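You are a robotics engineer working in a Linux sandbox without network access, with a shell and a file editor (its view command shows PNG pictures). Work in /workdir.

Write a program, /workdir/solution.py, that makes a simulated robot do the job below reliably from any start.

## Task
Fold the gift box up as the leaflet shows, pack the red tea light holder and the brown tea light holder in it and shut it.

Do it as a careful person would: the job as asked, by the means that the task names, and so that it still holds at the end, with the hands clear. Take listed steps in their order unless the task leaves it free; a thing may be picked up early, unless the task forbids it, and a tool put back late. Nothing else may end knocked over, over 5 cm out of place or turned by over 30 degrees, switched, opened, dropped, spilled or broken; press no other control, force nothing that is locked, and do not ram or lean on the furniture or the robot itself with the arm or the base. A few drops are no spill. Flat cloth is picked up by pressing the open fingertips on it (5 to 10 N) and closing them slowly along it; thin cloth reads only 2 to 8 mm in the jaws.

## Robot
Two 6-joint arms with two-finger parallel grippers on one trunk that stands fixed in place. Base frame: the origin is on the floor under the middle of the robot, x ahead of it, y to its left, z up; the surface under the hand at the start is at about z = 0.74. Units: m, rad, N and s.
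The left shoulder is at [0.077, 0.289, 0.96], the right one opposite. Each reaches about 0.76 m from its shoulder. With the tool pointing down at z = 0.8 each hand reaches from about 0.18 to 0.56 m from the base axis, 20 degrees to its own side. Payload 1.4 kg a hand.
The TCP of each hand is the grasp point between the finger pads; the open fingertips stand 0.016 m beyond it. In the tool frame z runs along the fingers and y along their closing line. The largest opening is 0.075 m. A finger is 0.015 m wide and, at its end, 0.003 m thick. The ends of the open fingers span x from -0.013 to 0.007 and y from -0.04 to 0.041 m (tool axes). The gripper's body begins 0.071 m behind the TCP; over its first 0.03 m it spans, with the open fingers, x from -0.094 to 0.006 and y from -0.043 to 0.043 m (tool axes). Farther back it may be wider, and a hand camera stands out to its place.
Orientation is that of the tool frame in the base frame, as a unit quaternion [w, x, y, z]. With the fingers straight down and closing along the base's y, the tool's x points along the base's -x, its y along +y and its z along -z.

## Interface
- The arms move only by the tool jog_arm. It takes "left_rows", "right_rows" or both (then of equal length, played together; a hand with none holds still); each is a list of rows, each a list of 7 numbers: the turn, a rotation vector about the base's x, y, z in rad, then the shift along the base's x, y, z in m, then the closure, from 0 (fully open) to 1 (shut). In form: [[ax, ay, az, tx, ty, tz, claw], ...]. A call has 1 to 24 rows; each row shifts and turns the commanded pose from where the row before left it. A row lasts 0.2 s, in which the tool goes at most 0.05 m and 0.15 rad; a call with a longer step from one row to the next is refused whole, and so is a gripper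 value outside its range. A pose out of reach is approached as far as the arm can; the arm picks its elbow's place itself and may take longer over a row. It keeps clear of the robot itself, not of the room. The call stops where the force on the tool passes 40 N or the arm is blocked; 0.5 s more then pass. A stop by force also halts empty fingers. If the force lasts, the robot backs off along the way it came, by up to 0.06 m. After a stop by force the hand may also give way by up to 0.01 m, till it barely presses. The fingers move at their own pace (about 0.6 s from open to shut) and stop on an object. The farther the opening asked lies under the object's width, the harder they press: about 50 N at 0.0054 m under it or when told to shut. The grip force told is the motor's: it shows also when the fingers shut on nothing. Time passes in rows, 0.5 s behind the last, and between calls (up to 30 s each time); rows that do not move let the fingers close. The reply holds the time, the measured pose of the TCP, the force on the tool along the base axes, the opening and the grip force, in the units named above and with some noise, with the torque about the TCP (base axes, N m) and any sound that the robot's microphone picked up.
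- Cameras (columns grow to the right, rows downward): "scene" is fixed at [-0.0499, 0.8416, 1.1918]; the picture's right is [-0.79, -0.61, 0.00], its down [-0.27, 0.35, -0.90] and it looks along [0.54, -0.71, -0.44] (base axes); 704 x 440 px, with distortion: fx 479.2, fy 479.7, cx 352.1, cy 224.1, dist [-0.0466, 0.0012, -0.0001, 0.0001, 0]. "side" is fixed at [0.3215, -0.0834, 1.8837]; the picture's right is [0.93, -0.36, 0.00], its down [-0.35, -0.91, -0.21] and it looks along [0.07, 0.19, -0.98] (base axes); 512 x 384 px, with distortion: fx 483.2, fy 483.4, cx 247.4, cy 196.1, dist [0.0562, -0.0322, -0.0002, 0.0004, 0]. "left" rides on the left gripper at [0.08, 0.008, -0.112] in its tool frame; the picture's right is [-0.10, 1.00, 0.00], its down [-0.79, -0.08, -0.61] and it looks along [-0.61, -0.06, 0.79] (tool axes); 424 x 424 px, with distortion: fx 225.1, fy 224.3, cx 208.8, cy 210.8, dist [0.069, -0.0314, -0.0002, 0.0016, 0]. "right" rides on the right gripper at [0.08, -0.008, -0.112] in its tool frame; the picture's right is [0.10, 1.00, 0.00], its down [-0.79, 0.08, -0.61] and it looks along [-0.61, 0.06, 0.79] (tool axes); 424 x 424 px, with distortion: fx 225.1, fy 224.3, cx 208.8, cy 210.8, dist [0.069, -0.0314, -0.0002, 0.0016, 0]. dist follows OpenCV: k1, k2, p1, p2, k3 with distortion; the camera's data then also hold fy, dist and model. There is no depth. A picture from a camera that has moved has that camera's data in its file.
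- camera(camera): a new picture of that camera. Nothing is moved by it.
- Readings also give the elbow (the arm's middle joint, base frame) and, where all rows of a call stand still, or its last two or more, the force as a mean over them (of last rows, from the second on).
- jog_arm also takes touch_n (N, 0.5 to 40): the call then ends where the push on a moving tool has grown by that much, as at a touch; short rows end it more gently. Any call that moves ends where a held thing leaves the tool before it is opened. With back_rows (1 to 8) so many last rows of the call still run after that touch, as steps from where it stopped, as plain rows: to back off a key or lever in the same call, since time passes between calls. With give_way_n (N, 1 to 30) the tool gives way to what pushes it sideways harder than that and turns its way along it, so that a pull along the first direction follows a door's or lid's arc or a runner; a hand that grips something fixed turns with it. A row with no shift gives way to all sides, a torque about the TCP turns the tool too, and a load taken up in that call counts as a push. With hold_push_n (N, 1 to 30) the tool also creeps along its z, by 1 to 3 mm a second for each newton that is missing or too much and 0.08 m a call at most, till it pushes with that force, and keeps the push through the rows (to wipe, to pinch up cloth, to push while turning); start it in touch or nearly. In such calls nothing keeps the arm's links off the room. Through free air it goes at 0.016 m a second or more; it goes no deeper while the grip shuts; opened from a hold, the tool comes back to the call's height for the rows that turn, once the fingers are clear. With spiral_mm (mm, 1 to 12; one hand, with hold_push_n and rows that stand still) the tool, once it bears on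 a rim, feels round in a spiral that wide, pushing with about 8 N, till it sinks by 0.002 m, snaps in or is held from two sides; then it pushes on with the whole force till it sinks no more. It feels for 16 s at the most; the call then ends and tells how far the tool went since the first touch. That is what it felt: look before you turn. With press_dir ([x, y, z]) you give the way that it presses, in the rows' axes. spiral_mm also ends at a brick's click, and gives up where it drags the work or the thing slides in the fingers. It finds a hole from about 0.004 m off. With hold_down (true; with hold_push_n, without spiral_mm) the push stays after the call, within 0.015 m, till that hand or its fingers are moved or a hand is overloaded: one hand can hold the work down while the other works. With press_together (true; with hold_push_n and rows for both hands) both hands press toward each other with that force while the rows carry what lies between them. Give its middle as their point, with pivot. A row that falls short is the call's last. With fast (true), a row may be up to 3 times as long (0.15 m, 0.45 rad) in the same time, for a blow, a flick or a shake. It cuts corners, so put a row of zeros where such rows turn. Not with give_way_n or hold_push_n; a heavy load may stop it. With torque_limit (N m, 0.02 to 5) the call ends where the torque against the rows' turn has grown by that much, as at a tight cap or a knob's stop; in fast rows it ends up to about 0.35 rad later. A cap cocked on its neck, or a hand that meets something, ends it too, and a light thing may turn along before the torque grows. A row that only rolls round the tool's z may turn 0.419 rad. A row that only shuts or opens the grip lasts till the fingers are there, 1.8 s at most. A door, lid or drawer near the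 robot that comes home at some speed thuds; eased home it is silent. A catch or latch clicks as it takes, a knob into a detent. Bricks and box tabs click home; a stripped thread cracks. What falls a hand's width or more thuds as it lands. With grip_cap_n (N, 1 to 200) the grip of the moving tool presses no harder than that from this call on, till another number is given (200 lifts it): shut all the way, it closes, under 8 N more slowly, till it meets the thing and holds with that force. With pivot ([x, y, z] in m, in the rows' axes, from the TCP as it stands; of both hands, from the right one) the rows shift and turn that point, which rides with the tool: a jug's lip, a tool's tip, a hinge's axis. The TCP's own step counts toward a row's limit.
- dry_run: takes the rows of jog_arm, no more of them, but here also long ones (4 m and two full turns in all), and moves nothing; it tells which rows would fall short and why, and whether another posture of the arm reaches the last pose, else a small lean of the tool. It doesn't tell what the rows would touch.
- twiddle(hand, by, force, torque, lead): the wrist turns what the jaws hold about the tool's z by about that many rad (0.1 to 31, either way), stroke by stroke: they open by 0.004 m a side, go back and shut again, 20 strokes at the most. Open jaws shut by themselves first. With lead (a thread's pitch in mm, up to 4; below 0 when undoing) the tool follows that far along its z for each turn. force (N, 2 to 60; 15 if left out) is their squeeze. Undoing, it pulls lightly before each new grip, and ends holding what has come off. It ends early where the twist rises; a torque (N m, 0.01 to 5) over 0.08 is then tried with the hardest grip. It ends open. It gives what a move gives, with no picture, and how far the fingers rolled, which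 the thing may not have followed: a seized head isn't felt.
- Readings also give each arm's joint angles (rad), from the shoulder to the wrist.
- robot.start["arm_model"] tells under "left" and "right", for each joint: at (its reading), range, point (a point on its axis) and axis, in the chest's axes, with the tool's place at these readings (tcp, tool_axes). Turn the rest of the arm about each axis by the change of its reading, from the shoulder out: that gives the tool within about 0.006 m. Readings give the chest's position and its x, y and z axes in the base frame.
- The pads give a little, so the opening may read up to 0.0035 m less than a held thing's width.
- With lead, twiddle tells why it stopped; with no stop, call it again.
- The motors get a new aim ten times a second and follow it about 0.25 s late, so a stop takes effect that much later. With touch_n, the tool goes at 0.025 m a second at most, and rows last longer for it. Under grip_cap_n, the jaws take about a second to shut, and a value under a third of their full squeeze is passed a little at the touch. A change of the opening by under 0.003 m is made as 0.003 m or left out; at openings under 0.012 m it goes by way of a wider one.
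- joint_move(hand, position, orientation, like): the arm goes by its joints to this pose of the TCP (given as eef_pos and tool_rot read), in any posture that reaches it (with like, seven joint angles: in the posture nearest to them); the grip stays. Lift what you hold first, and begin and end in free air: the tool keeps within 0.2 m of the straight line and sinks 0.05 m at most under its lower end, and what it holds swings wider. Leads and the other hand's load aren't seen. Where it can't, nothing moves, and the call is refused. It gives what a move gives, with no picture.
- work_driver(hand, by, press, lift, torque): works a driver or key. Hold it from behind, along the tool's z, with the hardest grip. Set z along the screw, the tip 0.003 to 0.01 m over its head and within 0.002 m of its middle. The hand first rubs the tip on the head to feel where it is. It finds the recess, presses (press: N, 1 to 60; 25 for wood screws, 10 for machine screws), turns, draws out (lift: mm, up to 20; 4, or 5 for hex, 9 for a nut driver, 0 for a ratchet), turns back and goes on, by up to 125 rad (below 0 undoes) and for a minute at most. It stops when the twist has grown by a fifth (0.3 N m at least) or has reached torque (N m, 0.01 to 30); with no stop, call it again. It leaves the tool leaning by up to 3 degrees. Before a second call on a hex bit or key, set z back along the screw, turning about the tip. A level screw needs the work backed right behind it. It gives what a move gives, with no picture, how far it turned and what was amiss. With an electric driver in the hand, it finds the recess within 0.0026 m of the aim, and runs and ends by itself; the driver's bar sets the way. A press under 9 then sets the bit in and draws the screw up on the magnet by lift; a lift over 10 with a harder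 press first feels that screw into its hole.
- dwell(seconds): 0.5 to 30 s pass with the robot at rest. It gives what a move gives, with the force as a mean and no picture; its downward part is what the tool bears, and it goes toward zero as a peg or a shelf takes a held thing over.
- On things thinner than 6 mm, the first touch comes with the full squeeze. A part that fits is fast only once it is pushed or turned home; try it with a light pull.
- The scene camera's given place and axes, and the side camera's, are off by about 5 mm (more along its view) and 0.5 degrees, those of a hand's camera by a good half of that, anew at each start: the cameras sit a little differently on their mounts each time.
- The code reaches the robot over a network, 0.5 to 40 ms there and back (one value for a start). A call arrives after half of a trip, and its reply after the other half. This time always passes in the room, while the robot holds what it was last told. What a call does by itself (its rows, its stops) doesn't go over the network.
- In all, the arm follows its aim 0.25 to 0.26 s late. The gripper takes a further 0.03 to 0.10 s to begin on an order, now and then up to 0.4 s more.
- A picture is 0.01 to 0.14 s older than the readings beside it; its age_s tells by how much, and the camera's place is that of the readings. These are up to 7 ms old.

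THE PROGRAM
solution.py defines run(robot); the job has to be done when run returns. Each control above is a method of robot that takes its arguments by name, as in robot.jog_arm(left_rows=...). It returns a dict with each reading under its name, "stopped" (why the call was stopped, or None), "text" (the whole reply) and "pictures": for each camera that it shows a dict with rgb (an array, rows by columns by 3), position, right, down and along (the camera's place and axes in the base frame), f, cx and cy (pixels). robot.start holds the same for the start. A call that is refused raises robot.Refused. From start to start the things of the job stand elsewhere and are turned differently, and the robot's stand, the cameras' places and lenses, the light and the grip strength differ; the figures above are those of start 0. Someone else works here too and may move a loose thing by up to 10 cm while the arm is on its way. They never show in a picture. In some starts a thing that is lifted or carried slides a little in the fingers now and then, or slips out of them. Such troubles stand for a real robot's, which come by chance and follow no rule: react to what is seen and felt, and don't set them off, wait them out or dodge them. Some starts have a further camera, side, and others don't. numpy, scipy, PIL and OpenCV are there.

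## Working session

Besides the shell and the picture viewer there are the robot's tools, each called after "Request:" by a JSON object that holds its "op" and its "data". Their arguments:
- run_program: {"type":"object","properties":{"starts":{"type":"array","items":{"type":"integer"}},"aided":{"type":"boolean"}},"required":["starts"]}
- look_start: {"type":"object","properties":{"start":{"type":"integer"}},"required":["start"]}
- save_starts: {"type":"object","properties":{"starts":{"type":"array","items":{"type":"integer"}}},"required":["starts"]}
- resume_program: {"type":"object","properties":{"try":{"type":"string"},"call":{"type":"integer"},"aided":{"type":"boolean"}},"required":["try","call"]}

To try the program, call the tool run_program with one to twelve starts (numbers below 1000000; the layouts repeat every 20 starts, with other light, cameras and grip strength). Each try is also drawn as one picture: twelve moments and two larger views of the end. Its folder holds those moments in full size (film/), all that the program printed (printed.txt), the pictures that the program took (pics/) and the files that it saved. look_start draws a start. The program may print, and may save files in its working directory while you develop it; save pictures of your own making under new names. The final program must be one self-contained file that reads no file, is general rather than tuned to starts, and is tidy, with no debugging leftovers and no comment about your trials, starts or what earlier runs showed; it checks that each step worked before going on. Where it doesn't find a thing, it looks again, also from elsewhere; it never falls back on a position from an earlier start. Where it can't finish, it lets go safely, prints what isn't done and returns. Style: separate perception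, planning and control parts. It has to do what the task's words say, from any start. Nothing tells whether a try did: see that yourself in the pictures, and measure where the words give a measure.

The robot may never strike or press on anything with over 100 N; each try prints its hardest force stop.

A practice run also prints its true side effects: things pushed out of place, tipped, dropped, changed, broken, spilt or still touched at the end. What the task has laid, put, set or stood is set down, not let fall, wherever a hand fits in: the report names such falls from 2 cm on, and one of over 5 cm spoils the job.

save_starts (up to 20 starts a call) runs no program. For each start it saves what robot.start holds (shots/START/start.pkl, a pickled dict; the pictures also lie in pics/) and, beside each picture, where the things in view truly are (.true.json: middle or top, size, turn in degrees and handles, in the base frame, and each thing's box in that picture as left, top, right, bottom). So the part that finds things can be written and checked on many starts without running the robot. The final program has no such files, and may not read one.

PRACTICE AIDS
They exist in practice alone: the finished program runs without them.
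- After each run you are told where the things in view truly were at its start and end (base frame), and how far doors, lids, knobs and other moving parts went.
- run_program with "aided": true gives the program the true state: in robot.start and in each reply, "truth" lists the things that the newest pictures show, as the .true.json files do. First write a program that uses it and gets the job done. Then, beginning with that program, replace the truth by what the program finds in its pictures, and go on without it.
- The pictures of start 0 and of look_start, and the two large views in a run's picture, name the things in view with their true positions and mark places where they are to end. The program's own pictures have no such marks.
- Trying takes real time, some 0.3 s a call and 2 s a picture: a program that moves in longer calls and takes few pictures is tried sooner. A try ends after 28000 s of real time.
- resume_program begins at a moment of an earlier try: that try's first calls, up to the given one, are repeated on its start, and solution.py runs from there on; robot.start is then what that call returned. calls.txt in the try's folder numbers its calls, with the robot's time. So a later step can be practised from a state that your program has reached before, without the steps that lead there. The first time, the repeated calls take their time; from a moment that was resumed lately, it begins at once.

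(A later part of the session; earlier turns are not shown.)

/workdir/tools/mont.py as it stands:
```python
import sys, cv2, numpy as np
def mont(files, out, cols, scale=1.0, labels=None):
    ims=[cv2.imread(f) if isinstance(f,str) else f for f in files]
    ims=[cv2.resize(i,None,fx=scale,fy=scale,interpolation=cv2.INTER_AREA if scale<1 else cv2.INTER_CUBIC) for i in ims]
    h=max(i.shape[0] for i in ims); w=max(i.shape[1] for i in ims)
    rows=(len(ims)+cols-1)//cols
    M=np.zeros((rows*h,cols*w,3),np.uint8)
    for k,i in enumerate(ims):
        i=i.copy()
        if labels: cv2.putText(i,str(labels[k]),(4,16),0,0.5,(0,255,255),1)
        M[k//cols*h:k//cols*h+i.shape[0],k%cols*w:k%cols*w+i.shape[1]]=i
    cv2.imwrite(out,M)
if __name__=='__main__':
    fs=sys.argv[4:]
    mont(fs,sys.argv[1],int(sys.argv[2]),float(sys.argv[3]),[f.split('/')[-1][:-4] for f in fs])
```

```bash
cd /workdir && cat src/60_control.py
```

```text
# ======================================================================================
# Control
# ======================================================================================

class Halted(Exception):
    """The robot stopped a move or could not follow it."""


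class Body:
    """Moves the arms to aims and takes pictures, keeping the tracker in step."""

    def __init__(self, robot):
        self.robot, self.reply = robot, robot.start
        self.arms = {side: Arm(robot.start["arm_model"][side], robot.start["chest position"]) for side in SIDES}
        self.tracker = Tracker(self.arms)
        self.planner = Planner(self.tracker)
        self.command = {side: self.read_pose(side) for side in SIDES}
        self.wanted_opening = {side: OPEN for side in SIDES}
        self.mount_shifts = {side: [] for side in SIDES}
        self.table_colours = {side: [] for side in SIDES}
        self.lenses = {}
        self.holding = {}
        self.clicks = 0

    def read_pose(self, side):
        w, x, y, z = self.reply[side + "_tool_rot"]
        return frame(Rotation.from_quat([x, y, z, w]).as_matrix(), 1000 * np.array(self.reply[side + "_eef_pos"]))

    def reading(self, side):
        """The joint angles as read, less what the links give under the present load."""
        q, aimed = self.arms[side].solve(np.array([self.read_pose(side), self.command[side]]))
        if np.isnan(q).any():
            return np.array(self.reply[side + "_joint angles"])[Arm.JOINTS]
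        return q - Arm.FLEX * np.nan_to_num(aimed - q)

    def opening(self, side):
        return 1000 * self.reply[side + "_gripper_width"]

    def pose(self, side):
        return self.tracker.hand_pose(side, self.reading(side))

    def here(self, side):
        return Aim(self.pose(side), self.wanted_opening[side])

    def force(self, side, point):
        """The force that a point of the tool exerts, judged by how far the joints trail their aim."""
        arm, q = self.arms[side], self.reading(side)
        torque = Arm.STIFFNESS * (arm.solve(self.command[side]) - q) / (1 + Arm.FLEX)
        weight = 1 / np.array([0.4, 0.7, 0.5, 0.06, 0.06, 0.08])
        leverage = arm.leverage(q, place(arm.pose(q), point))
        return np.linalg.lstsq(leverage * weight[:, None], np.nan_to_num(torque) * weight, rcond=None)[0]

    def lag(self, side):
        """How far a hand's point is from where it was last sent."""
        sent = self.holding[side]
        return np.linalg.norm(place(self.pose(side), sent.point) - place(sent.pose, sent.point))

    def _rows(self, paths, step):
        """Rows that take each hand through its aims, in step with the other hand.

        Also gives the commanded poses before and after the rows, and the aim that each row is heading for.
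        """
        goals = {side: self.arms[side].pose(self.planner.joints(side, aims)[1]) for side, aims in paths.items()}
        if np.isnan(list(goals.values())).any():
            raise Halted("an aim is out of reach")
        rows, commands, heading_for = {side: [] for side in paths}, {side: [self.command[side]] for side in paths}, []
        for k in range(len(next(iter(paths.values())))):
            ways = {side: way_between(commands[side][-1], goals[side][k]) for side in paths}
            count = 1 + int(max(max(np.linalg.norm(way[:3]) / 0.14, np.linalg.norm(way[3:]) / step)
                                for way in ways.values()))
            heading_for += [k] * count
            for side, aims in paths.items():
                start, opening = commands[side][-1], aims[k - 1].opening if k else self.wanted_opening[side]
                for share in np.arange(1, count + 1) / count:
                    closure = np.clip(1 - (opening + share * (aims[k].opening - opening)) / OPEN, 0, 1)
                    rows[side].append(np.r_[ways[side] / np.repeat([count, 1000 * count], 3), closure].tolist())
                    commands[side].append(blend(start, goals[side][k], share))
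        return rows, commands, heading_for

    def _fall_short(self, last_rows, report):
        """Work out where the commands stand after a row, given by its two ends, was not followed to its end."""
        short = 1000 * float((re.findall(r"short by ([\d.]+) m", report) or [0])[0])
        for side, (start, end) in last_rows.items():
            self.command[side] = blend(end, start, min(short / (np.linalg.norm(end[:3, 3] - start[:3, 3]) + 0.1), 1))

    def move_together(self, paths, step=8.0, grip=None, slips=0):
        """Take hands through their aims, by at most `step` a row, with the grip limited to `grip` newtons.

        Card that folds between the jaws feels like a thing slipping out; so many `slips` are passed over.
        """
        rows, commands, heading_for = self._rows(paths, step)
        options = {} if grip is None else {"grip_cap_n": grip}
        for first in range(0, len(heading_for), 24):
            batch = {side + "_rows": rows[side][first:first + 24] for side in rows}
            self.reply = self.robot.jog_arm(**batch, **options)
            self.clicks += self.reply.get("heard", "").count("click")
            trouble = self.reply["stopped"] or next((v for k, v in self.reply.items() if "reach" in k), "")
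            row = min(first + int((re.findall(r"row (\d+)", trouble) or [24])[0]), len(heading_for)) - 1
            for side in paths:
                self.command[side], self.wanted_opening[side] = commands[side][row + 1], OPEN * (1 - rows[side][row][6])
            if self.reply["stopped"]:
                self.command = {side: self.read_pose(side) for side in SIDES}
            elif trouble:
                self._fall_short({side: commands[side][row:row + 2] for side in paths}, trouble)
            if slips and "left the tool" in trouble:
                note("slip", row)
                for side in set(self.holding) - set(paths):
                    self.move(side, [self.holding[side]], slips=slips - 1)
                return self.move_together({side: aims[heading_for[row]:] for side, aims in paths.items()},
                                          step, grip, slips - 1)
            if trouble:
                raise Halted(trouble)
        self.holding.update({side: aims[-1] for side, aims in paths.items()})

    def move(self, side, aims, step=8.0, grip=None, slips=0):
        self.move_together({side: aims}, step, grip, slips)

    def clamp(self, side, aim, force):
        """Close the jaws until they press, with no more than a force."""
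        for _ in range(4):
            self.move(side, [aim] * 6, grip=force)
            if self.reply[side + "_grasp_force"] > force / 3:
                break

    def servo(self, aims, limit, step=6.0, grip=None):
        """Go to an aim with each hand, leading it by what it now trails, up to about `limit` newtons."""
        paths = {}
        for side, aim in aims.items():
            arm, reading = self.arms[side], self.reading(side)
            most = limit * np.linalg.norm(arm.leverage(reading, place(arm.pose(reading), aim.point)), axis=1)
            lead = np.clip(arm.solve(self.command[side]) - reading, -most / Arm.STIFFNESS, most / Arm.STIFFNESS)
            pose = self.tracker.hand_pose(side, self.tracker.joints_for(side, aim.pose)[1] + lead)
            paths[side] = [Aim(pose, aim.opening, point=aim.point)]
        self.move_together(paths, step, grip, slips=5)

    def glide(self, side, aims, step=20.0):
        """Move through free air; the next move then starts from where the hand has truly come to rest."""
        try:
            self.move(side, aims, step)
        except Halted:
            self.planner.missed[side].append(aims[-1].pose)
            raise
        self.command[side] = self.read_pose(side)
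        del self.holding[side]

    def settle(self, side, aim, step=20.0):
        """Go through free air to an aim and correct what the joints' friction leaves."""
        for _ in range(3):
            self.glide(side, [aim], step)
            if np.linalg.norm(place(self.pose(side), aim.point) - place(aim.pose, aim.point)) < 2.0:
                break

    def way_out(self, side, usual):
        """The direction in which to free a hand: the usual one, or towards its shoulder if the arm is stretched."""
        if self.reading(side)[2] > Arm.STRETCHED + 0.1:
            return usual
        return unit((self.arms[side].points[0] - self.pose(side)[:3, 3]) * (1, 1, 0))

    def rise(self, side, aside=0.0, height=75.0):
        """Lift a hand until its fingertips are that high above the table, first going so far to free it."""
        here = self.here(side).moved(frame(origin=self.way_out(side, X) * aside))
        lowest = carry(here.pose, fingertip(np.array([-1, 1]), self.opening(side)))[:, 2].min()
        if aside or lowest < TABLE + height - 8:
            self.glide(side, [here.raised(4)] * (aside > 0) + [here.raised(max(TABLE + height - lowest, 4))])

    def _route(self, side, aim):
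        second, arm = other(side), self.arms[other(side)]
        joints = np.array([self.reading(second), arm.solve(self.command[second])])
        spheres = arm.spheres(np.where(np.isnan(joints), joints[0], joints), self.opening(second))
        opening = max(aim.opening, self.opening(side))
        return self.planner.route(side, self.reading(side), aim, opening, spheres.reshape(-1, 3))

    def travel(self, side, aim, make_way=True):
        """Go through free air to an aim, if need be after sending the other arm out of the way."""
        for attempt in range(3):
            try:
                self.rise(side, 15 * attempt)
                route, room = self._route(side, aim)
                if make_way and (room < 0.6 or attempt):
                    self.park(other(side))
                    route, room = self._route(side, aim)
                if room > 0:
                    return self.glide(side, route, 45.0)
            except Halted:
                pass
        raise Halted("no free way")

    def wait(self, seconds):
        for part in np.diff(np.r_[0:seconds:30, seconds]):
            self.reply = self.robot.dwell(seconds=float(part))

    def place_view(self, view):
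        """Give a view the best pose now known for it."""
        if self.mount_shifts[view.side]:
            view.mount = frame(origin=np.median(self.mount_shifts[view.side], 0)) @ view.given_mount
        view.pose = self.tracker.camera_pose(view)

    def view(self, side):
        """A new picture from a hand's camera."""
        picture, second = self.robot.camera(camera=side)["pictures"][side], other(side)
        view = HandView(picture, side, self.reading(side), self.read_pose(side))
        shifts, colours = self.mount_shifts[side], self.table_colours[side]
        if self.opening(side) > OPEN - 0.5 and len(shifts) < 7 and self.pose(side)[2, 3] > TABLE + 50:
            shifts += [shift for shift in [mount_shift(view)] if shift is not None]
        self.place_view(view)
        view.hide_own_hand(self.opening(side))
        if side not in self.lenses:
            self.lenses[side] = deepcopy(view)
        true = self.reading(second) + self.tracker.state[Tracker.OFFSETS[second]]
        view.hide_spheres(self.arms[second].spheres(true, self.opening(second)), SPHERE_RADII)
        if len(colours) < 5:
            colours.append(view.table_colour())
        view.classify(np.median(colours, 0))
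        return view

    def view_of(self, target, sides=SIDES, **where):
        """A picture of a point of the table from above."""
        options = self.planner.rate_card_room(viewing_options(np.array(target, float), **where), spare=2)
        plan = self.planner.choose(options, sides=sides)
        if plan.side is None:
            raise Halted("no place to look from")
        self.travel(plan.side, plan.work.aims[0])
        return self.view(plan.side)

    def park(self, side):
        way = 1 if side == "left" else -1
        aim = tip_aim(np.eye(4), (235, way * 520, 925), spin(Z, way * 55 + 90) @ attitude(1), OPEN)
        if np.linalg.norm(aim.pose[:3, 3] - self.pose(side)[:3, 3]) > 30:
            self.travel(side, aim, make_way=False)

    def back_out(self, side):
        """Move a hand a little way up and back, by plain steps that need no plan."""
        step = 0.005 * (Z + self.way_out(side, -self.read_pose(side)[:3, 2]))
        row = [0.0, 0.0, 0.0, *step, 1 - self.wanted_opening[side] / OPEN]
        self.reply = self.robot.jog_arm(**{side + "_rows": [row] * 3})
        self.command[side] = self.read_pose(side)

    def let_go(self, side):
        """Ease a hand off whatever it touches or holds and lift it clear."""
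        for attempt in range(5):
            try:
                ease = 12 * (self.opening(side) > 1)
                loose = Aim(self.pose(side), min(max(self.opening(side) + ease, self.wanted_opening[side]), OPEN))
                self.glide(side, [loose] * 4 + [loose.backed(ease)] * (attempt == 0), 8)
                self.rise(side, 10 * attempt)
                return self.glide(side, [Aim(self.pose(side), OPEN)] * 3)
            except Halted:
                self.back_out(side)
```

```bash
cd /workdir && cat src/70_job.py | sed -n 400,770p
```

```text
            body.servo({side: loose}, 6)
            note("out")
        body.clamp(side, replace(body.here(side), opening=0), 50)
        note("clamped")
        self.check_grip(side)

    def roll_over(self, side, fold):
        """Hold the front wall up and fold the inner wall down behind the ears until its tabs click home."""
        body, tracker = self.body, self.tracker
        site, start = self.site("front wall"), tracker.angle("front wall")
        first = fold.raising(site, start, back_off=10)
        body.settle(side, first.backed(45))
        body.settle(side, first, 8)
        note("start")
        tracker.expect_angle("front wall", 45, 15)
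        tracker.loosen(3, 1, ["wall top", "inner wall"], 8)
        for angle in [*np.linspace(start, 93, 7)[1:], 93]:
            body.servo({side: fold.raising(site, angle)}, 10, 4)
            note("raised", angle)
        for aim in fold.folding(site):
            body.servo({side: aim}, 11, 4, grip=12)
            note("fold")
        if place(inverse(site) @ body.pose(side), fingertip(fold.flip, body.opening(side)))[2] > 35:
            raise Halted("the jaws have not come down over the front wall")
        for roll in (6, 6, 8, 8, 8):
            body.move(side, [fold.squeezing(site, 0, 0, 2)] * 8, grip=60, slips=3)
            middle = place(inverse(site) @ body.pose(side), fingertip(0, 0.0))[0]
            note("squeezed")
            body.move(side, [fold.squeezing(site, part * roll, 0, 12) for part in (0, 0.5, 0.5, 1, 1, 1)], slips=3)
            note("rocked")
            body.move(side, [fold.squeezing(site, roll, 16, 2 + roll)] * 4, slips=3)
            note("eased", body.clicks)
            if body.clicks >= 2:
                break
        free = fold.aim(site, (11, 8), 0, 30)
        body.glide(side, [free, free, free.raised(70)], 12)
        if tracker.observe_either(body.view(side), self.guesses, search=0) and self.front_stands():
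            top = fold.pressing(site, middle, 0)
            body.settle(side, top.raised(10))
            with suppress(Halted):
                body.move(side, [fold.pressing(site, middle, press) for press in (3, 10, 16, 22, 26, 26, 26, 26, 0)], 6)
            note("pressed", body.clicks)
            body.glide(side, [top.raised(30)], 12)

    def make_front(self):
        """Do the next pass on the front wall while the other hand pins the floor."""
        tracker, planner = self.tracker, self.planner
        wall, bend = tracker.angle("front wall"), self.bend("wall top")
        ready = self.rolled or bend >= RollOver.READY
        spots = [(x, y, y / 400) for x in (-35, 0, 35) for y in (20, 40, 58)]
        plan = self.arrange(lambda: (roll_over_options(planner, wall) if ready else crease_options(planner, wall, bend),
                                     pin_options(planner, spots, 20)))
        self.take_up(plan)
        tracker.loosen(0, 0, ["near front ear", "far front ear", "near side", "far side"], 3)
        if ready:
            self.rolled, self.guesses = True, [FRONT_LOCKED, FRONT_SPRUNG]
            self.roll_over(plan.side, plan.work.choice)
            self.unpin(other(plan.side))
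        else:
            self.crease_top(plan.side, plan.work.choice)
        self.find_box()

    def front_stands(self):
        return self.bend("wall top") > 165 and self.tracker.angle("front wall") > 80

    def front_locked(self):
        return self.body.clicks and self.front_stands()

    def elevation(self):
        return self.tracker.angle("back wall") + self.tracker.angle("lid")

    def back_raised(self):
        return self.tracker.angle("back wall") > 25 and self.elevation() > 38

    def lift_lid(self, side, swing):
        body, tracker, start, rest = self.body, self.tracker, self.elevation(), 14
        body.settle(side, swing.lifting(tracker, start, 26).backed(32))
        body.settle(side, swing.lifting(tracker, start, 26), 8)
        body.clamp(side, swing.lifting(tracker, start, 0), 30)
        self.check_grip(side)
        up, down = ([swing.lifting(tracker, a, 0) for a in np.linspace(*ends)]
                    for ends in ((start, swing.LIFT, 8), (swing.LIFT, rest, 5)))
        free = swing.lifting(tracker, rest, 45)
        tracker.expect_angle("back wall", rest, 5)
        tracker.expect_angle("lid", 0, 3)
        body.move(side, up, 12)
        body.wait(4)
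        note("lifted")
        body.move(side, down, 12)
        body.glide(side, [free, free, free, Aim(free.backed(50).pose, OPEN)], 12)
        self.look(side)

    def push_lid_up(self, side, swing):
        body, tracker = self.body, self.tracker
        aims = swing.pushing(self.site("back wall"), self.elevation())
        body.glide(side, [aims[0].raised(75)])
        body.settle(side, aims[0], 12)
        self.guesses = [BACK_RAISED, LID_BENT, {}]
        tracker.loosen(2, 1, ["back wall"], 15)
        body.move(side, aims[1:], 10)
        note("pushed")
        body.wait(12)
        back = rotate(tracker.box[:3, :3], Y)
        body.glide(side, [aims[-1].moved(frame(origin=back * 175 - Z * 15)),
                          aims[-1].moved(frame(origin=back * 200 + Z * 50))], 14)

    def raise_back(self):
        tracker, planner = self.tracker, self.planner
        for name in ("near back ear", "far back ear"):
            self.fold_ear(name)
        spots = [(x, y, abs(y + 20) / 300) for x in (-35, 0, 35) for y in (-35, -22, -10)]
        plan = self.arrange(lambda: (swing_options(planner), planner.rate_card_room(
            pin_options(planner, spots, 20, (0, 11, 22, 34)), poses=posed(tracker, back_wall=90, lid=14))), 0.3)
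        self.take_up(plan)
        if self.elevation() < 9:
            self.lift_lid(plan.side, plan.work.choice)
        if self.elevation() >= 9:
            self.push_lid_up(plan.side, plan.work.choice)
        self.unpin(other(plan.side))
        self.find_box()

    # ---- packing ---------------------------------------------------------------------

    def in_box(self, holder):
        x, y, _ = place(inverse(self.tracker.box), holder.foot)
        return abs(x) < 60 and abs(y) < 55

    def spot_holder(self, colour, view, reach):
        """Bring a holder's place up to date from a view; tells whether it is seen there."""
        near = self.holders[colour].foot if colour in self.holders else np.array([400, -100, TABLE])
        seen = [holder for holder in find_holders(view, near, reach) if holder.colour == colour]
        if seen:
            self.holders[colour] = min(seen, key=lambda holder: np.linalg.norm(holder.foot - near))
        return bool(seen)

    def find_holder(self, colour):
        """Look for a holder where it last was, then all over the table."""
        last = [self.holders[colour].foot] if colour in self.holders else []
        for target in last + [self.tracker.box[:3, 3]] + list(product((270, 500), (-150, -350, 100, 350), [TABLE])):
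            with suppress(Halted):
                if self.spot_holder(colour, self.body.view_of(target, distances=(330, 380, 430)), 400):
                    return
        raise Unfinished(f"the {colour} tea light holder was not found")

    def others(self, colour):
        return [holder for holder in self.holders.values() if holder.colour != colour]

    def loose_holders(self):
        return [holder for holder in self.holders.values() if not self.in_box(holder)]

    def carry_holder(self, colour, plan):
        """Pick a holder up and set it down as planned."""
        body, side, pick, put = self.body, plan.side, plan.work.choice, plan.help.choice
        note("carry", side, plan.merit, pick, put)
        body.park(other(side))
        box = self.tracker.box
        if self.in_box(Holder(colour, put.foot, 0)):
            body.travel(side, put.above(OPEN))
            self.look(side)
            put.foot = place(self.tracker.box @ inverse(box), put.foot)
        body.travel(side, pick.above(OPEN))
        for height, leeway in ((pick.HOVER, 30), (35, 10)):
            body.settle(side, pick.above(OPEN, height))
            if not self.spot_holder(colour, body.view(side), 110) and height == pick.HOVER:
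                return
            note("holder", self.holders[colour].foot - pick.foot)
            if np.linalg.norm(self.holders[colour].foot - pick.foot) > leeway:
                return body.glide(side, [pick.above(OPEN)])
            pick.foot = self.holders[colour].foot
        body.settle(side, pick.above(OPEN, 25))
        body.move(side, [pick.aim(OPEN, 3)], 6)
        note("down")
        body.clamp(side, pick.aim(40, 1), 30)
        note("gripped")
        if not 2 * HOLDER_RADIUS - 6 < body.opening(side) < 2 * HOLDER_RADIUS + 3:
            return body.let_go(side)
        body.glide(side, [pick.above(40)], 15)
        body.travel(side, put.above(40), make_way=False)
        body.settle(side, put.above(40, 60))
        body.settle(side, put.above(40, 12), 12)
        body.move(side, [put.aim(40, 4)], 5)
        note("set")
        self.holders[colour].foot = put.foot
        body.glide(side, [put.aim(put.LOOSE, 2)] * 3 + [put.above(put.LOOSE)], 12)

    def packing_plan(self, colour):
        """How to take a holder into the box, or else to a place from which that is easier."""
        planner, foot = self.planner, self.holders[colour].foot
        inside = box_spots(self.tracker, self.others(colour))
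        plan = carry_plan(planner, foot, inside)
        if plan.merit >= 0.3:
            return plan
        onward = [(spot, 1 - carry_plan(planner, spot, inside[::3]).merit) for spot, _ in table_spots(planner)[:40:4]]
        relay = carry_plan(planner, foot, [spot for spot in onward if spot[1] < 1])
        return relay if relay.merit > plan.merit + 0.1 else plan

    def pack(self, colour):
        def attempt():
            for slack, enough in ((0, -0.3), (5, -0.3), (10, -np.inf)):
                self.room.furnish(self.others(colour), slack)
                plan = self.packing_plan(colour)
                if plan.merit > enough:
                    return self.carry_holder(colour, plan)
            raise Unfinished(f"the {colour} tea light holder is out of reach")

        def done():
            self.find_holder(colour)
            self.room.furnish(self.loose_holders())
            return self.in_box(self.holders[colour])

        self.persist(done, attempt, 7)

    # ---- shutting --------------------------------------------------------------------

    def gape(self):
        return 180 - self.elevation()

    def flap_caught(self):
        """Whether the flap's tip has come down on or behind the front wall."""
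        return self.gape() < 19 and self.tracker.angle("flap") > 70

    def lower_lid(self, plan, level):
        """Swing the lid down until it gapes by no more than `level`."""
        body, tracker = self.body, self.tracker
        rear, front, straddle, tuck = plan.side, other(plan.side), plan.work.choice, plan.help.choice
        body.park(rear)
        body.travel(front, plan.help.aims[0])
        self.look(front)
        site = self.site("back wall")
        body.settle(front, tuck.stop(site, 0, 10), 10)
        body.move(front, [tuck.stop(site)])
        body.travel(rear, straddle.behind(site, tracker), make_way=False)
        self.look(rear)
        site = self.site("back wall")
        course = straddle.course(site, tracker)
        tracker.expect_angle("back wall", 60, 10)
        tracker.expect_angle("lid", 50, 15)
        for aim in course:
            body.move_together({front: [tuck.stop(site, 2)], rear: [aim]}, 10)
            both("gape")
            if body.lag(rear) > 35:
                raise Halted("the lid does not come down")
        body.wait(8)
        backing = straddle.on_lid(site, level, 2, 0.0)
        body.move(rear, [replace(backing, opening=backing.opening - 6)] * 3)
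        both("backed")
        body.glide(front, [tuck.round_flap(site), tuck.clear(site)], 12)
        tracker.expect_angle("back wall", 88, 2)
        tracker.expect_angle("lid", 91 - level, 5)
        tracker.loosen(4, 1.5, ["flap"], 2)
        self.glance(front)

    def trim_gape(self, plan):
        """Raise or lower the hand on the lid until the flap stands just above the front wall."""
        body, tracker, rear = self.body, self.tracker, plan.side
        for _ in range(3):
            if abs(self.gape() - Tuck.GAPE) < 2.5:
                return
            lift = np.clip(Tuck.GAPE - self.gape(), -10, 10)
            body.move(rear, [body.holding[rear].moved(frame(origin=Z * lift))] * 2)
            both("trimmed", lift)
            tracker.expect_angle("lid", tracker.angle("lid") - lift, 3)
            tracker.loosen(1, 0.3, ["back wall"], 1)
            self.glance(other(rear))
        if abs(self.gape() - Tuck.GAPE) > 7:
            raise Halted("the lid does not follow the hand")

    def tuck_flap(self, plan, angle):
        """Push the flap in to an angle, then draw the finger back slowly so that the lid sinks after it."""
        body, tracker, rear, front, tuck = self.body, self.tracker, plan.side, other(plan.side), plan.help.choice
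        site, gape = self.site("back wall"), self.gape()
        hold, level = replace(body.here(rear), point=plan.work.aims[-1].point), max(gape - 1, 16)
        body.glide(front, [tuck.clear(site)], 12)
        body.settle(front, tuck.on_flap(site, level + 1, 60, 0, 6), 8)
        for bend in (70, 85, 100, angle, angle):
            body.servo({rear: hold, front: tuck.on_flap(site, level, bend)}, 6)
            both("push", gape, bend)
        for share, back_off in [*product((0.3, 0.6, 0.9), [0]), *product([1], (0, 0, 2.5, 5, 7.5, 10, 13))]:
            body.servo({rear: hold.raised(-share * (gape - 6)),
                        front: tuck.on_flap(site, level - share * (level - 16), angle - 5 * share, 0, back_off)}, 11)
            both("down", share, back_off)
        body.glide(front, [body.here(front).backed(12), tuck.clear(site)], 8)
        tracker.loosen(4, 1.5, ["back wall"], 2)
        tracker.expect_angles(FLAP_INSIDE)
        self.glance(front)

    def press_lid(self, plan):
        """Press the lid home, unless its flap lies outside the box and would be flattened."""
        body, rear, front, tuck = self.body, plan.side, other(plan.side), plan.help.choice
        site = self.site("back wall")
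        body.glide(front, [tuck.on_lid(site, 65)], 12)
        if self.gape() > 1:
            self.tracker.observe_either(body.view(front), [FLAP_INSIDE, FLAP_OUTSIDE], search=0)
            if self.tracker.angle("flap") < 60:
                raise Halted("the flap has slid down outside the front wall")
        body.glide(front, [tuck.on_lid(site, 30)], 12)
        for height in (15, 5, 1, 1):
            body.servo({front: tuck.on_lid(site, height)}, 10)
            both("press", height)
        free = Aim(body.pose(rear), OPEN)
        body.glide(rear, [free, free, free.raised(70)])
        body.wait(15)
        both("held")
        body.glide(front, [body.here(front).raised(50)], 12)

    def shut(self):
        plan = self.arrange(lambda: (straddle_options(self.planner), tuck_options(self.planner)))
        self.lowered, self.guesses = True, [{}, LID_AJAR, *LID_SPRUNG]
        self.lower_lid(plan, min(self.gape(), Tuck.GAPE))
        if not self.flap_caught():
            self.trim_gape(plan)
        for angle in (112, 116, 120):
            self.tuck_flap(plan, angle)
            if self.gape() < 10:
                break
        self.press_lid(plan)

    def lid_shut(self):
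        """Look whether the lid lies flat on the box; while a holder shows from above, it certainly does not."""
        if not self.lowered:
            return False
        for side in SIDES:
            self.body.park(side)
        middle = self.tracker.box[:3, 3]
        covered = not find_holders(self.body.view_of(middle, distances=(330, 380, 430)), middle, 90)
        self.guesses = LID_SPRUNG + [LID_SHUT, LID_AJAR] * covered
        self.find_box()
        self.tracker.loosen(0, 0, ["lid"], 5)
        self.measure("lid")
        return covered and self.gape() < 6

    def steps(self):
        """The whole job: for each step what it achieves, and the action."""
        planner, persist = self.planner, self.persist
        yield "find the blank", self.survey
        for name in sorted(("near side", "far side"), key=lambda n: -planner.choose(stroke_options(planner, n)).merit):
            yield f"fold the {name} up", partial(self.fold_up, name, 84, 148, 60)
        yield "lift the inner wall's edge off the table", self.open_gap
        for name in ("near front ear", "far front ear", "near back ear", "far back ear"):
            yield f"fold the {name} in", partial(self.fold_ear, name)
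        yield "fold the front wall up and lock it", partial(persist, self.front_locked, self.make_front, 7)
        for name in ("far wing", "near wing"):
            yield f"fold the {name} in", partial(self.fold_up, name, 91, 157)
        yield "fold the flap in", partial(self.fold_up, "flap", 58, 114, 5)
        yield "raise the back wall", partial(persist, self.back_raised, self.raise_back, 4)
        for colour in ("red", "brown"):
            yield f"pack the {colour} tea light holder", partial(self.pack, colour)
        yield "shut the lid", partial(persist, self.lid_shut, self.shut, 6)

    def withdraw(self):
        """Take both hands clear of everything."""
        for side in SIDES:
            self.body.let_go(side)
            with suppress(Halted):
                self.body.park(side)


def run(robot):
    job = Job(robot)
    steps = job.steps()
    for what, action in steps:
        try:
            action()
        except Exception as reason:     # whatever has gone wrong, the hands still have to let go
            print(f"Could not {what}: {reason}.")
            print("Also not done:", ", ".join(what for what, _ in steps) or "nothing")
            break
    else:
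        print("The box is folded, packed and shut.")
    job.withdraw()
```

```bash
cd /workdir && sed -n 215,232p runs/126_start176/calls.txt | cut -c1-300; grep -n "slide\|plan\|survey" runs/126_start176/out.txt | cut -c1-200; ls runs/126_start176/pics | tail -12
```

```text
215 582.4 s camera
216 587.7 s jog_arm
217 587.8 s camera
218 590.4 s jog_arm
219 591.1 s jog_arm
220 591.8 s jog_arm
221 592.5 s jog_arm
222 593.9 s jog_arm
223 595.4 s jog_arm
224 597.2 s jog_arm
225 601.5 s jog_arm
226 603.4 s jog_arm
227 604.7 s jog_arm
228 606.1 s jog_arm
229 607.1 s jog_arm
230 612.0 s jog_arm
231 612.0 s camera
232 618.6 s jog_arm
21:21 survey 3 3 212.5 [ 286.1 -257.4  740. ] [ 391.6 -301.8  740. ] | r [-306.1 -394.3  273.1] F[0 0 0] f2 w75 g0 | 
22:21 === MARK survey t 39  (411, -18, 0, 19.0, 0)
23:21 plan left 0.8 Stroke(length=47.9, flip=-1, pitch=-12, along=-25, roll=38, press=20, grip=13) None | r [-306.1 -394.3  273.1] F[0 0 0] f2 w75 g0 | 
47:103 plan left 0.5 Stroke(length=47.9, flip=1, pitch=-24, along=50, roll=38, press=20, grip=13) None | l [-46.1  30.9 149.5] F[0 0 0] f2 w75 g0 | LF-12 LB-12 L87
52:117 slide right Pinch(name='near side', flip=1, pitch=0, along=0) [348. -67.] 30.0 0.9 | l [ 96.   54.5 191.9] F[0 0 0] f2 w75 g0 | LF-12? LB-12 L87
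55:129 plan right 1.0 Stroke(length=47.9, flip=-1, pitch=0, along=0, roll=38, press=18, grip=13) None | r [-33.3 -41.5 133.3] F[0 0 0] f2 w74 g0 | LF-12 LB-12 L87
72:199 plan right 0.6 Stroke(length=47.9, flip=1, pitch=12, along=-50, roll=38, press=18, grip=13) None | r [ 92.2  10.  149.5] F[0 0 0] f9 w75 g0 | LF-8? LB-12? L86 R50
271_left.json
271_left.png
273_right.json
273_right.png
275_left.json
275_left.png
278_left.json
278_left.png
280_left.json
280_left.png
281_scene.json
281_scene.png
```

View /workdir/runs/126_start176/film.png

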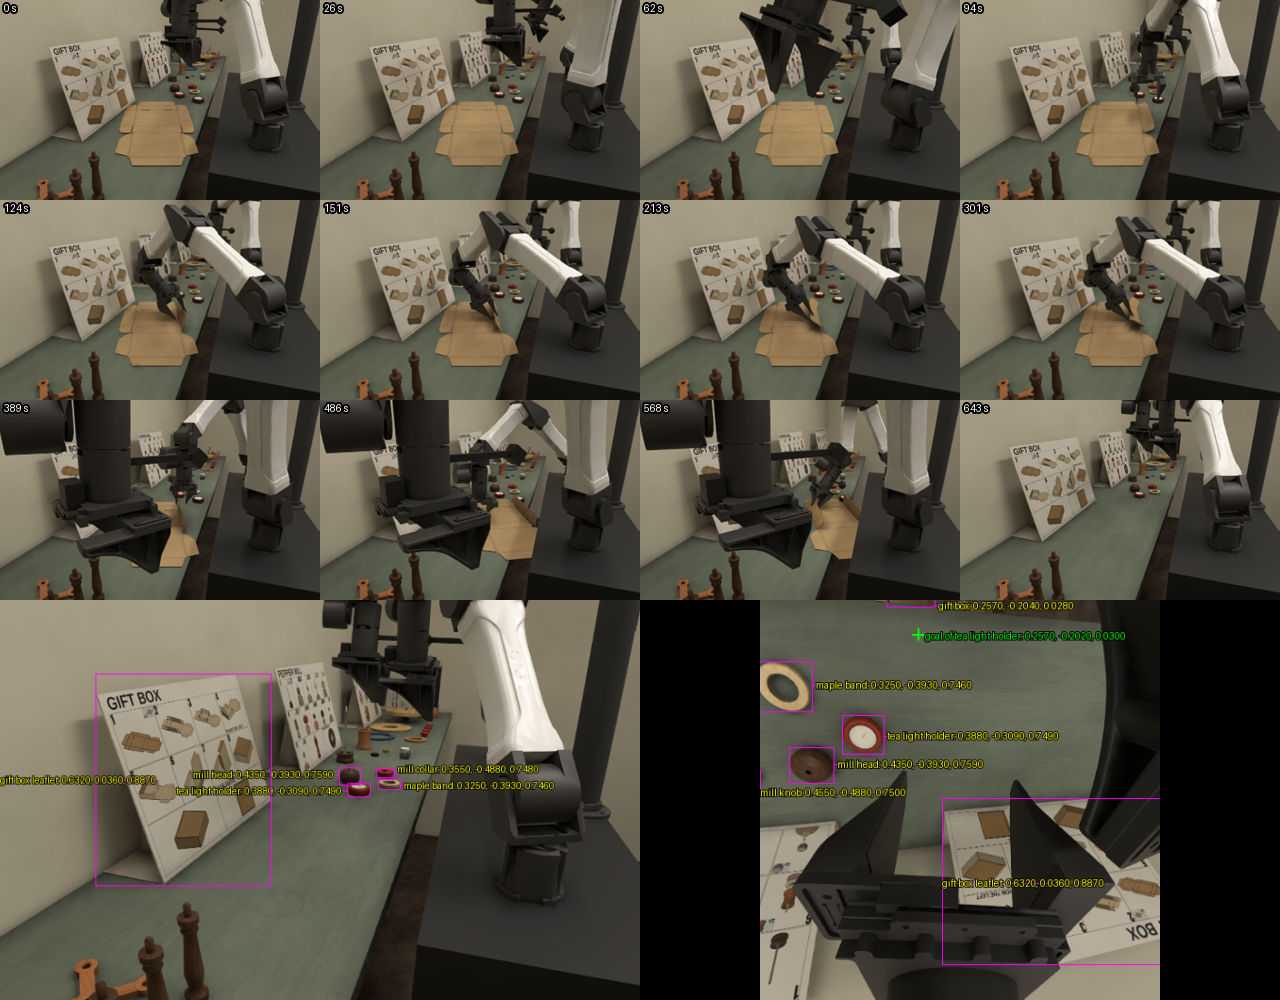

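```bash
cd /workdir && ls runs/126_start176/film runs/126_start176/pics | tr '\n' ' ' | cut -c1-2500; echo; sed -n 45,75p runs/126_start176/out.txt | cut -c1-220; cat dev/harness.py | head -150
```

```text
runs/126_start176/film: 00_0s.png 01_26s.png 02_62s.png 03_94s.png 04_124s.png 05_151s.png 06_213s.png 07_301s.png 08_389s.png 09_486s.png 10_568s.png 11_643s.png  runs/126_start176/pics: 000_left.json 000_left.png 000_right.json 000_right.png 000_scene.json 000_scene.png 000_side.json 000_side.png 004_right.json 004_right.png 007_right.json 007_right.png 009_right.json 009_right.png 012_right.json 012_right.png 014_right.json 014_right.png 017_left.json 017_left.png 019_left.json 019_left.png 022_left.json 022_left.png 024_left.json 024_left.png 027_left.json 027_left.png 032_left.json 032_left.png 047_left.json 047_left.png 050_left.json 050_left.png 068_left.json 068_left.png 070_left.json 070_left.png 086_left.json 086_left.png 089_left.json 089_left.png 106_left.json 106_left.png 108_left.json 108_left.png 111_left.json 111_left.png 127_left.json 127_left.png 129_left.json 129_left.png 132_left.json 132_left.png 145_left.json 145_left.png 150_right.json 150_right.png 158_right.json 158_right.png 160_right.json 160_right.png 174_right.json 174_right.png 176_right.json 176_right.png 193_left.json 193_left.png 198_right.json 198_right.png 215_left.json 215_left.png 220_right.json 220_right.png 234_right.json 234_right.png 237_right.json 237_right.png 251_right.json 251_right.png 253_right.json 253_right.png 268_right.json 268_right.png 271_left.json 271_left.png 273_right.json 273_right.png 275_left.json 275_left.png 278_left.json 278_left.png 280_left.json 280_left.png 281_scene.json 281_scene.png 

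103   look l q0.96/0.96 j[2 1 0] L=85(87) LF=-12(-12) LB=-12(-12) err [-3  6  2]
103 === MARK S1 t 345 LF-12 LB-12 L87 (410, -15, 0, 18.0, 0)
103 plan left 0.5 Stroke(length=47.9, flip=1, pitch=-24, along=50, roll=38, press=20, grip=13) None | l [-46.1  30.9 149.5] F[0 0 0] f2 w75 g0 | LF-12 LB-12 L87
105   look l q0.96/0.97 j[-1 -1  0]  err [-3  6  2]
111 grip 20.4 66.3 | l [65.7 52.3  2.1] F[ -1  -1 -20] f19 w66 g14 | LF-12? LB-12 L87
112 HALT stopped in row 10 (left hand): the arm was blocked (hand on something outside); the commanded pose is now the measured one | l [66.9 50.5  3.8] F[0 0 0] f1 w58 g0 | LF-12? LB-12 L87
117   look l q0.96/0.96 j[ 2 -2  0] R=-3~(0) err [-2  6  1]
117 slide right Pinch(name='near side', flip=1, pitch=0, along=0) [348. -67.] 30.0 0.9 | l [ 96.   54.5 191.9] F[0 0 0] f2 w75 g0 | LF-12? LB-12 L87
122   look r q0.92/0.98 j[ 3 -4  0] R=-0(0?) err [-4  6  1]
129   look r q0.92/0.98 j[ 4 -2  1]  err [-1  6  1]
129 plan right 1.0 Stroke(length=47.9, flip=-1, pitch=0, along=0, roll=38, press=18, grip=13) None | r [-33.3 -41.5 133.3] F[0 0 0] f2 w74 g0 | LF-12 LB-12 L87
131   look r q0.94/0.97 j[-1 -4 -4]  err [0 9 2]
138 grip 13.0 64.3 | r [72.1  2.8  4.6] F[ -3  -1 -19] f19 w64 g14 | LF-12? LB-12? L87
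139 HALT stopped in row 13 (right hand): the arm was blocked (hand on something outside); the commanded pose is now the measured one | r [79.2  1.1  2.6] F[0 0 0] f2 w53 g0 | LF-12? LB-12? L87 R17
144   look r q0.96/0.99 j[6 0 3] R=19~(17) err [1 9 1]
146   look r q0.89/0.97 j[ 1 -2 -2] R=15(17) err [ 0 10  1]
152 grip 17.3 65.5 | r [68.2  2.9  3.4] F[ -3  -1 -18] f16 w66 g12 | LF-12? LB-12? L87 R18
153 HALT stopped in row 14 (right hand): the arm was blocked; the commanded pose is now the measured one | r [74.3  3.2  3.9] F[0 0 0] f1 w48 g0 | LF-12? LB-12? L86 R29
161   look l q0.89/0.95 j[14  4 -1] R=27~(29) err [0 5 2]
166   look r q0.90/0.97 j[-1 -4  0] R=25(29) err [-1  7  2]
172 grip 18.8 63.3 | r [65.6  2.8  3.2] F[ -3  -1 -18] f17 w63 g8 | LF-8? LB-12? L86 R31
173 HALT stopped in row 14 (right hand): the arm was blocked (hand on something outside); the commanded pose is now the measured one | r [71.8  3.1  4.2] F[0 0 0] f2 w47 g0 | LF-8? LB-12? L86 R36
181   look l q0.90/0.96 j[16  2  0] R=33~(36) err [0 4 1]
186   look r q0.91/0.97 j[-1 -2  0] R=32(36) err [0 6 1]
192 grip 23.2 63.0 | r [60.9  2.6  2.6] F[ -3   0 -17] f18 w63 g3 | LF-8? LB-12? L86 R42
193 HALT stopped in row 14 (right hand): the arm was blocked (hand on something outside); the commanded pose is now the measured one | r [70.3  1.3  5.5] F[0 0 0] f3 w41 g1 | LF-8? LB-12? L86 R57
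199   look r q0.86/0.97 j[30 -1  2] R=44~(50) err [1 7 2]
199 plan right 0.6 Stroke(length=47.9, flip=1, pitch=12, along=-50, roll=38, press=18, grip=13) None | r [ 92.2  10.  149.5] F[0 0 0] f9 w75 g0 | LF-8? LB-12? L86 R50
202   look r q0.89/0.99 j[-2 -2 -1] R=46(50) err [1 8 2]
208 grip 31.7 67.3 | r [ 54.4 -53.9   2.2] F[ -2   1 -18] f19 w67 g0 | LF-9 LB-12? L86 R50
209 top 125.0 27.1 | r [ 54.2 -55.1   0.8] F[ -1   2 -20] f19 w26 g0 | LF-9 LB-12? L86 R127
"""dev wrapper: logs calls, truth, overlays; checkpoints for resume"""
import pickle,time,traceback,os,sys
from viz import *
import lib
np.set_printoptions(precision=1,suppress=True,linewidth=200)
class Rec:
    def __init__(s,robot,n=0):
        s.robot=robot;s.start=robot.start;s.Refused=robot.Refused;s.n=n;s.truth={};s.box=None;s.extra=[];s.things={};s.seen(robot.start)
    def seen(s,r):
        s.fresh=tangles(r.get('truth'));s.truth.update(s.fresh)
        for t in r.get('truth') or []:
            if t['name']=='gift box': s.box=(round(t['centre'][0]*1000),round(t['centre'][1]*1000),round(t['centre'][2]*1000)-741,t['yaw'],t['tilt'])
        for t in r.get('truth') or []:
            if 'leaflet' in t['name'] or t['name'].startswith('mill') or t['name'] in ('maple band','top cross'):
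                c=np.r_[np.array(t['centre'][:2])*1000,t['yaw']];o=s.things.setdefault(t['name'],(c,s.n))
                if abs(c-o[0]).max()>1.5:
                    p(s.n,'MOVED',t['name'],c-o[0],'since',o[1]);s.things[t['name']]=(c,s.n)
                else: s.things[t['name']]=(o[0],s.n)
        std={'stopped','text','clock','truth','pictures','chest position','chest axes','taken','arm_model'}
        s.extra+=[(s.n,k,v) for k,v in r.items() if k not in std and not k.startswith(('left_','right_')) and 'joints allow' not in k and 'head pan' not in k]
    def __getattr__(s,name):
        f=getattr(s.robot,name)
        def g(**k):
            s.n+=1;r=f(**k);s.seen(r);return r
        return g
class H:
    job=None;rec=None;out=None;last='left';looks=[];verbose=False;cheat=False
def p(*a): print(*a,file=H.out,flush=True)
def fmt(a): return f'{a:.1f}' if isinstance(a,(float,np.floating)) else str(a.round(1)) if isinstance(a,np.ndarray) else str(a)
def status():
    b=H.job.body;s=H.last;T=b.tracker;pt=getattr(H,'pt',fingertip(0,0.))
    M=inverse(T.box)@b.pose(s);F=T.box[:3,:3].T@b.force(s,pt);ex=H.rec.extra;H.rec.extra=[]
    return f"{s[0]} {fmt(place(M,pt))} F{F.round().astype(int)} f{np.linalg.norm(b.reply[s+'_wrist_force']):.0f} w{b.opening(s):.0f} g{b.reply[s+'_grasp_force']:.0f} | "+' '.join(f'{SH[k]}{v:.0f}'+'?'*(k not in H.rec.fresh) for k,v in H.rec.truth.items() if abs(v)>1.5 and (H.watch is None or SH[k] in H.watch))+(f' {ex}'[:150] if ex and 'stops so far' not in str(ex) and 'stopped' not in str(ex) else '')
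H.watch=None
def note(*w): p(H.rec.n,*map(fmt,w),'|',status())
lib.note=note
_move=Body.move_together
def move(self,paths,*a,**k):
    H.last=list(paths)[-1];H.pt=paths[H.last][-1].point;H.pts={**getattr(H,'pts',{}),**{s:v[-1].point for s,v in paths.items()}}
    self.__dict__.setdefault('clicks',0)
    try:
        for s,aims in paths.items():
            arm=self.arms[s];q=np.r_[[self.reading(s)+self.tracker.state[Tracker.OFFSETS[s]]],self.planner.joints(s,aims)[0]]
            q=np.concatenate([np.linspace(a_,b_,4) for a_,b_ in zip(q,q[1:])])
            sp=arm.spheres(q,np.full(len(q),aims[-1].opening));c=self.planner.room.clearance(sp)-SPHERE_RADII;c[sp[...,2]<TABLE+60]=99
            if c.min()<6:
                i,j=np.unravel_index(c.argmin(),c.shape);p(H.rec.n,'NEAR',s,round(c.min()),f'{i}/{len(q)} sphere',j,sp[i,j].round(),[f.name for f in traceback.extract_stack()[-6:-1] if f.name not in('move','glide')][-2:])
    except Exception as e: p('monitor',e)
    try:_move(self,paths,*a,**k)
    except Halted as e: note('HALT',e);raise
    if H.verbose: note('.')
Body.move_together=move
_obs=Tracker.observe
def observe(self,view,search=0.):
    side,reading=view.side,view.reading
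    before=(self.state.copy(),self.covariance.copy(),dict(self.correction));h0=inverse(self.box)@self.hand_pose(side,reading);vague=list(self.unsure)
    if H.cheat:
        for n,v in H.rec.fresh.items(): self.expect_angle(n,v,.5)
        if H.rec.box and np.hypot(*(self.state[:2]-H.rec.box[:2]))>28: search=max(search,50)
    ok=_obs(self,view,search);h1=inverse(self.box)@self.hand_pose(side,reading);H.last=side
    cv2.imwrite(f'look{H.rec.n:03d}.jpg',overlay(view,self.panel_poses()))
    tr=H.rec.truth
    H.looks.append((H.rec.n,side,view.data,np.packbits(view.usable),reading,view.mount,before,dict(tr),H.rec.box,search,np.median(H.job.body.table_colours[side],0),set(H.rec.fresh)))
    e=np.r_[self.state[:2],np.degrees(self.state[2])]-np.array(H.rec.box or (0,)*5)[[0,1,3]]
    p(H.rec.n,'  look',side[0],f'q{self.quality:.2f}/{overlap(view,self.panel_poses()):.2f} j{(h1[:3,3]-h0[:3,3]).round().astype(int)}',' '.join(f'{SH[n]}={self.angle(n):.0f}{"~"*(n in self.unsure)}({tr.get(n,np.nan):.0f}{"?"*(n not in H.rec.fresh)})' for n in BLANK.names[1:] if n in vague or n in self.unsure or (n in H.rec.fresh and abs(self.angle(n)-tr[n])>4)),'err',e.round().astype(int))
    return ok
Tracker.observe=observe
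def mark(tag):
    b=H.job.body;r=b.robot;b.robot=None;rep=b.reply;b.reply={k:v for k,v in rep.items() if k!='pictures'}
    b.tracker.recent=[];pickle.dump((H.job,H.rec.n,H.rec.truth),open(f'ck{H.rec.n}.pkl','wb'));b.robot=r;b.reply=rep
    p(H.rec.n,'=== MARK',tag,'t',round(rep['clock']),' '.join(f'{SH[k]}{v:.0f}' for k,v in H.rec.truth.items() if abs(v)>1.5),H.rec.box)
def begin(robot,ck=None):
    H.out=open('out.txt','w');H.rec=Rec(robot)
    if ck:
        H.job,H.rec.n,tr=pickle.load(open('/workdir/runs/'+ck,'rb'));H.job.body.robot=H.rec;H.job.body.__dict__.setdefault('holding',{});H.job.body.tracker.__dict__.setdefault('unsure',{});H.job.body.tracker.recent=[];H.job.__dict__.setdefault('guesses',[{}]);H.job.__dict__.setdefault('rolled',False);H.job.body.tracker.__dict__.setdefault('ceilings',{});H.job.__dict__.setdefault('lowered',False);H.job.planner.__dict__.setdefault('missed',{'left':[],'right':[]});H.rec.truth={**tr,**H.rec.truth}
    else: H.job=Job(H.rec)
    return H.job
def guarded(f):
    def run(robot):
        t=time.time()
        try: f(robot)
        except BaseException: p(traceback.format_exc()[-1500:])
        import resource;p('wall',round(time.time()-t),'MB',resource.getrusage(resource.RUSAGE_SELF).ru_maxrss//1000,'clock',H.job.body.reply['clock'],'n',H.rec.n)
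        pickle.dump(H.looks,open('looks.pkl','wb'))
    return run
def snap(cam='scene'): 
    r=H.rec.camera(camera=cam);cv2.imwrite(f'snap{H.rec.n:03d}.jpg',r['pictures'][cam]['rgb'][...,::-1])
def both(*w):
    b=H.job.body;T=b.tracker;x,y,_,yaw,tilt=H.rec.box;B=frame(spin(Z,yaw),(x,y,741.5));o=[]
    for s in SIDES:
        pt=H.pts.get(s,fingertip(0,0.));o.append(f"{s[0]}{place(inverse(B)@b.pose(s),pt).round().astype(int)} F{(B[:3,:3].T@b.force(s,pt)).round().astype(int)} f{np.linalg.norm(b.reply[s+'_wrist_force']):.0f} w{b.opening(s):.0f}")
    p(H.rec.n,*map(fmt,w),*o,' '.join(f'{SH[k]}{v:.0f}'+'?'*(k not in H.rec.fresh) for k,v in H.rec.truth.items() if SH[k] in 'B D LW RW P'.split()),H.rec.box)
lib.both=both
TAGS='survey S1 S2 T E1 E2 E3 E4 R W1 W2 P B H1 H2 D'.split()+['x']*9
def drive(robot,ck=None,first=None,last=None):
    j=ck if isinstance(ck,Job) else begin(robot,ck);on=first is None
    try:
        for tag,(_,step) in zip(TAGS,j.steps()):
            on=on or tag==first
            if not on: continue
            step();mark(tag)
            if tag==last: break
    except (Unfinished,Halted) as e: p('UNFINISHED',e);mark('fail')
    snap()
    return j
```

```bash
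cd /workdir && python3 tools/mont.py view/m176.png 3 1 runs/126_start176/pics/{251,253,268}_right.png runs/126_start176/pics/{271_left,273_right,275_left}.png && cp runs/126_start176/film/10_568s.png view/f176.png
```

```text
(no output)
```

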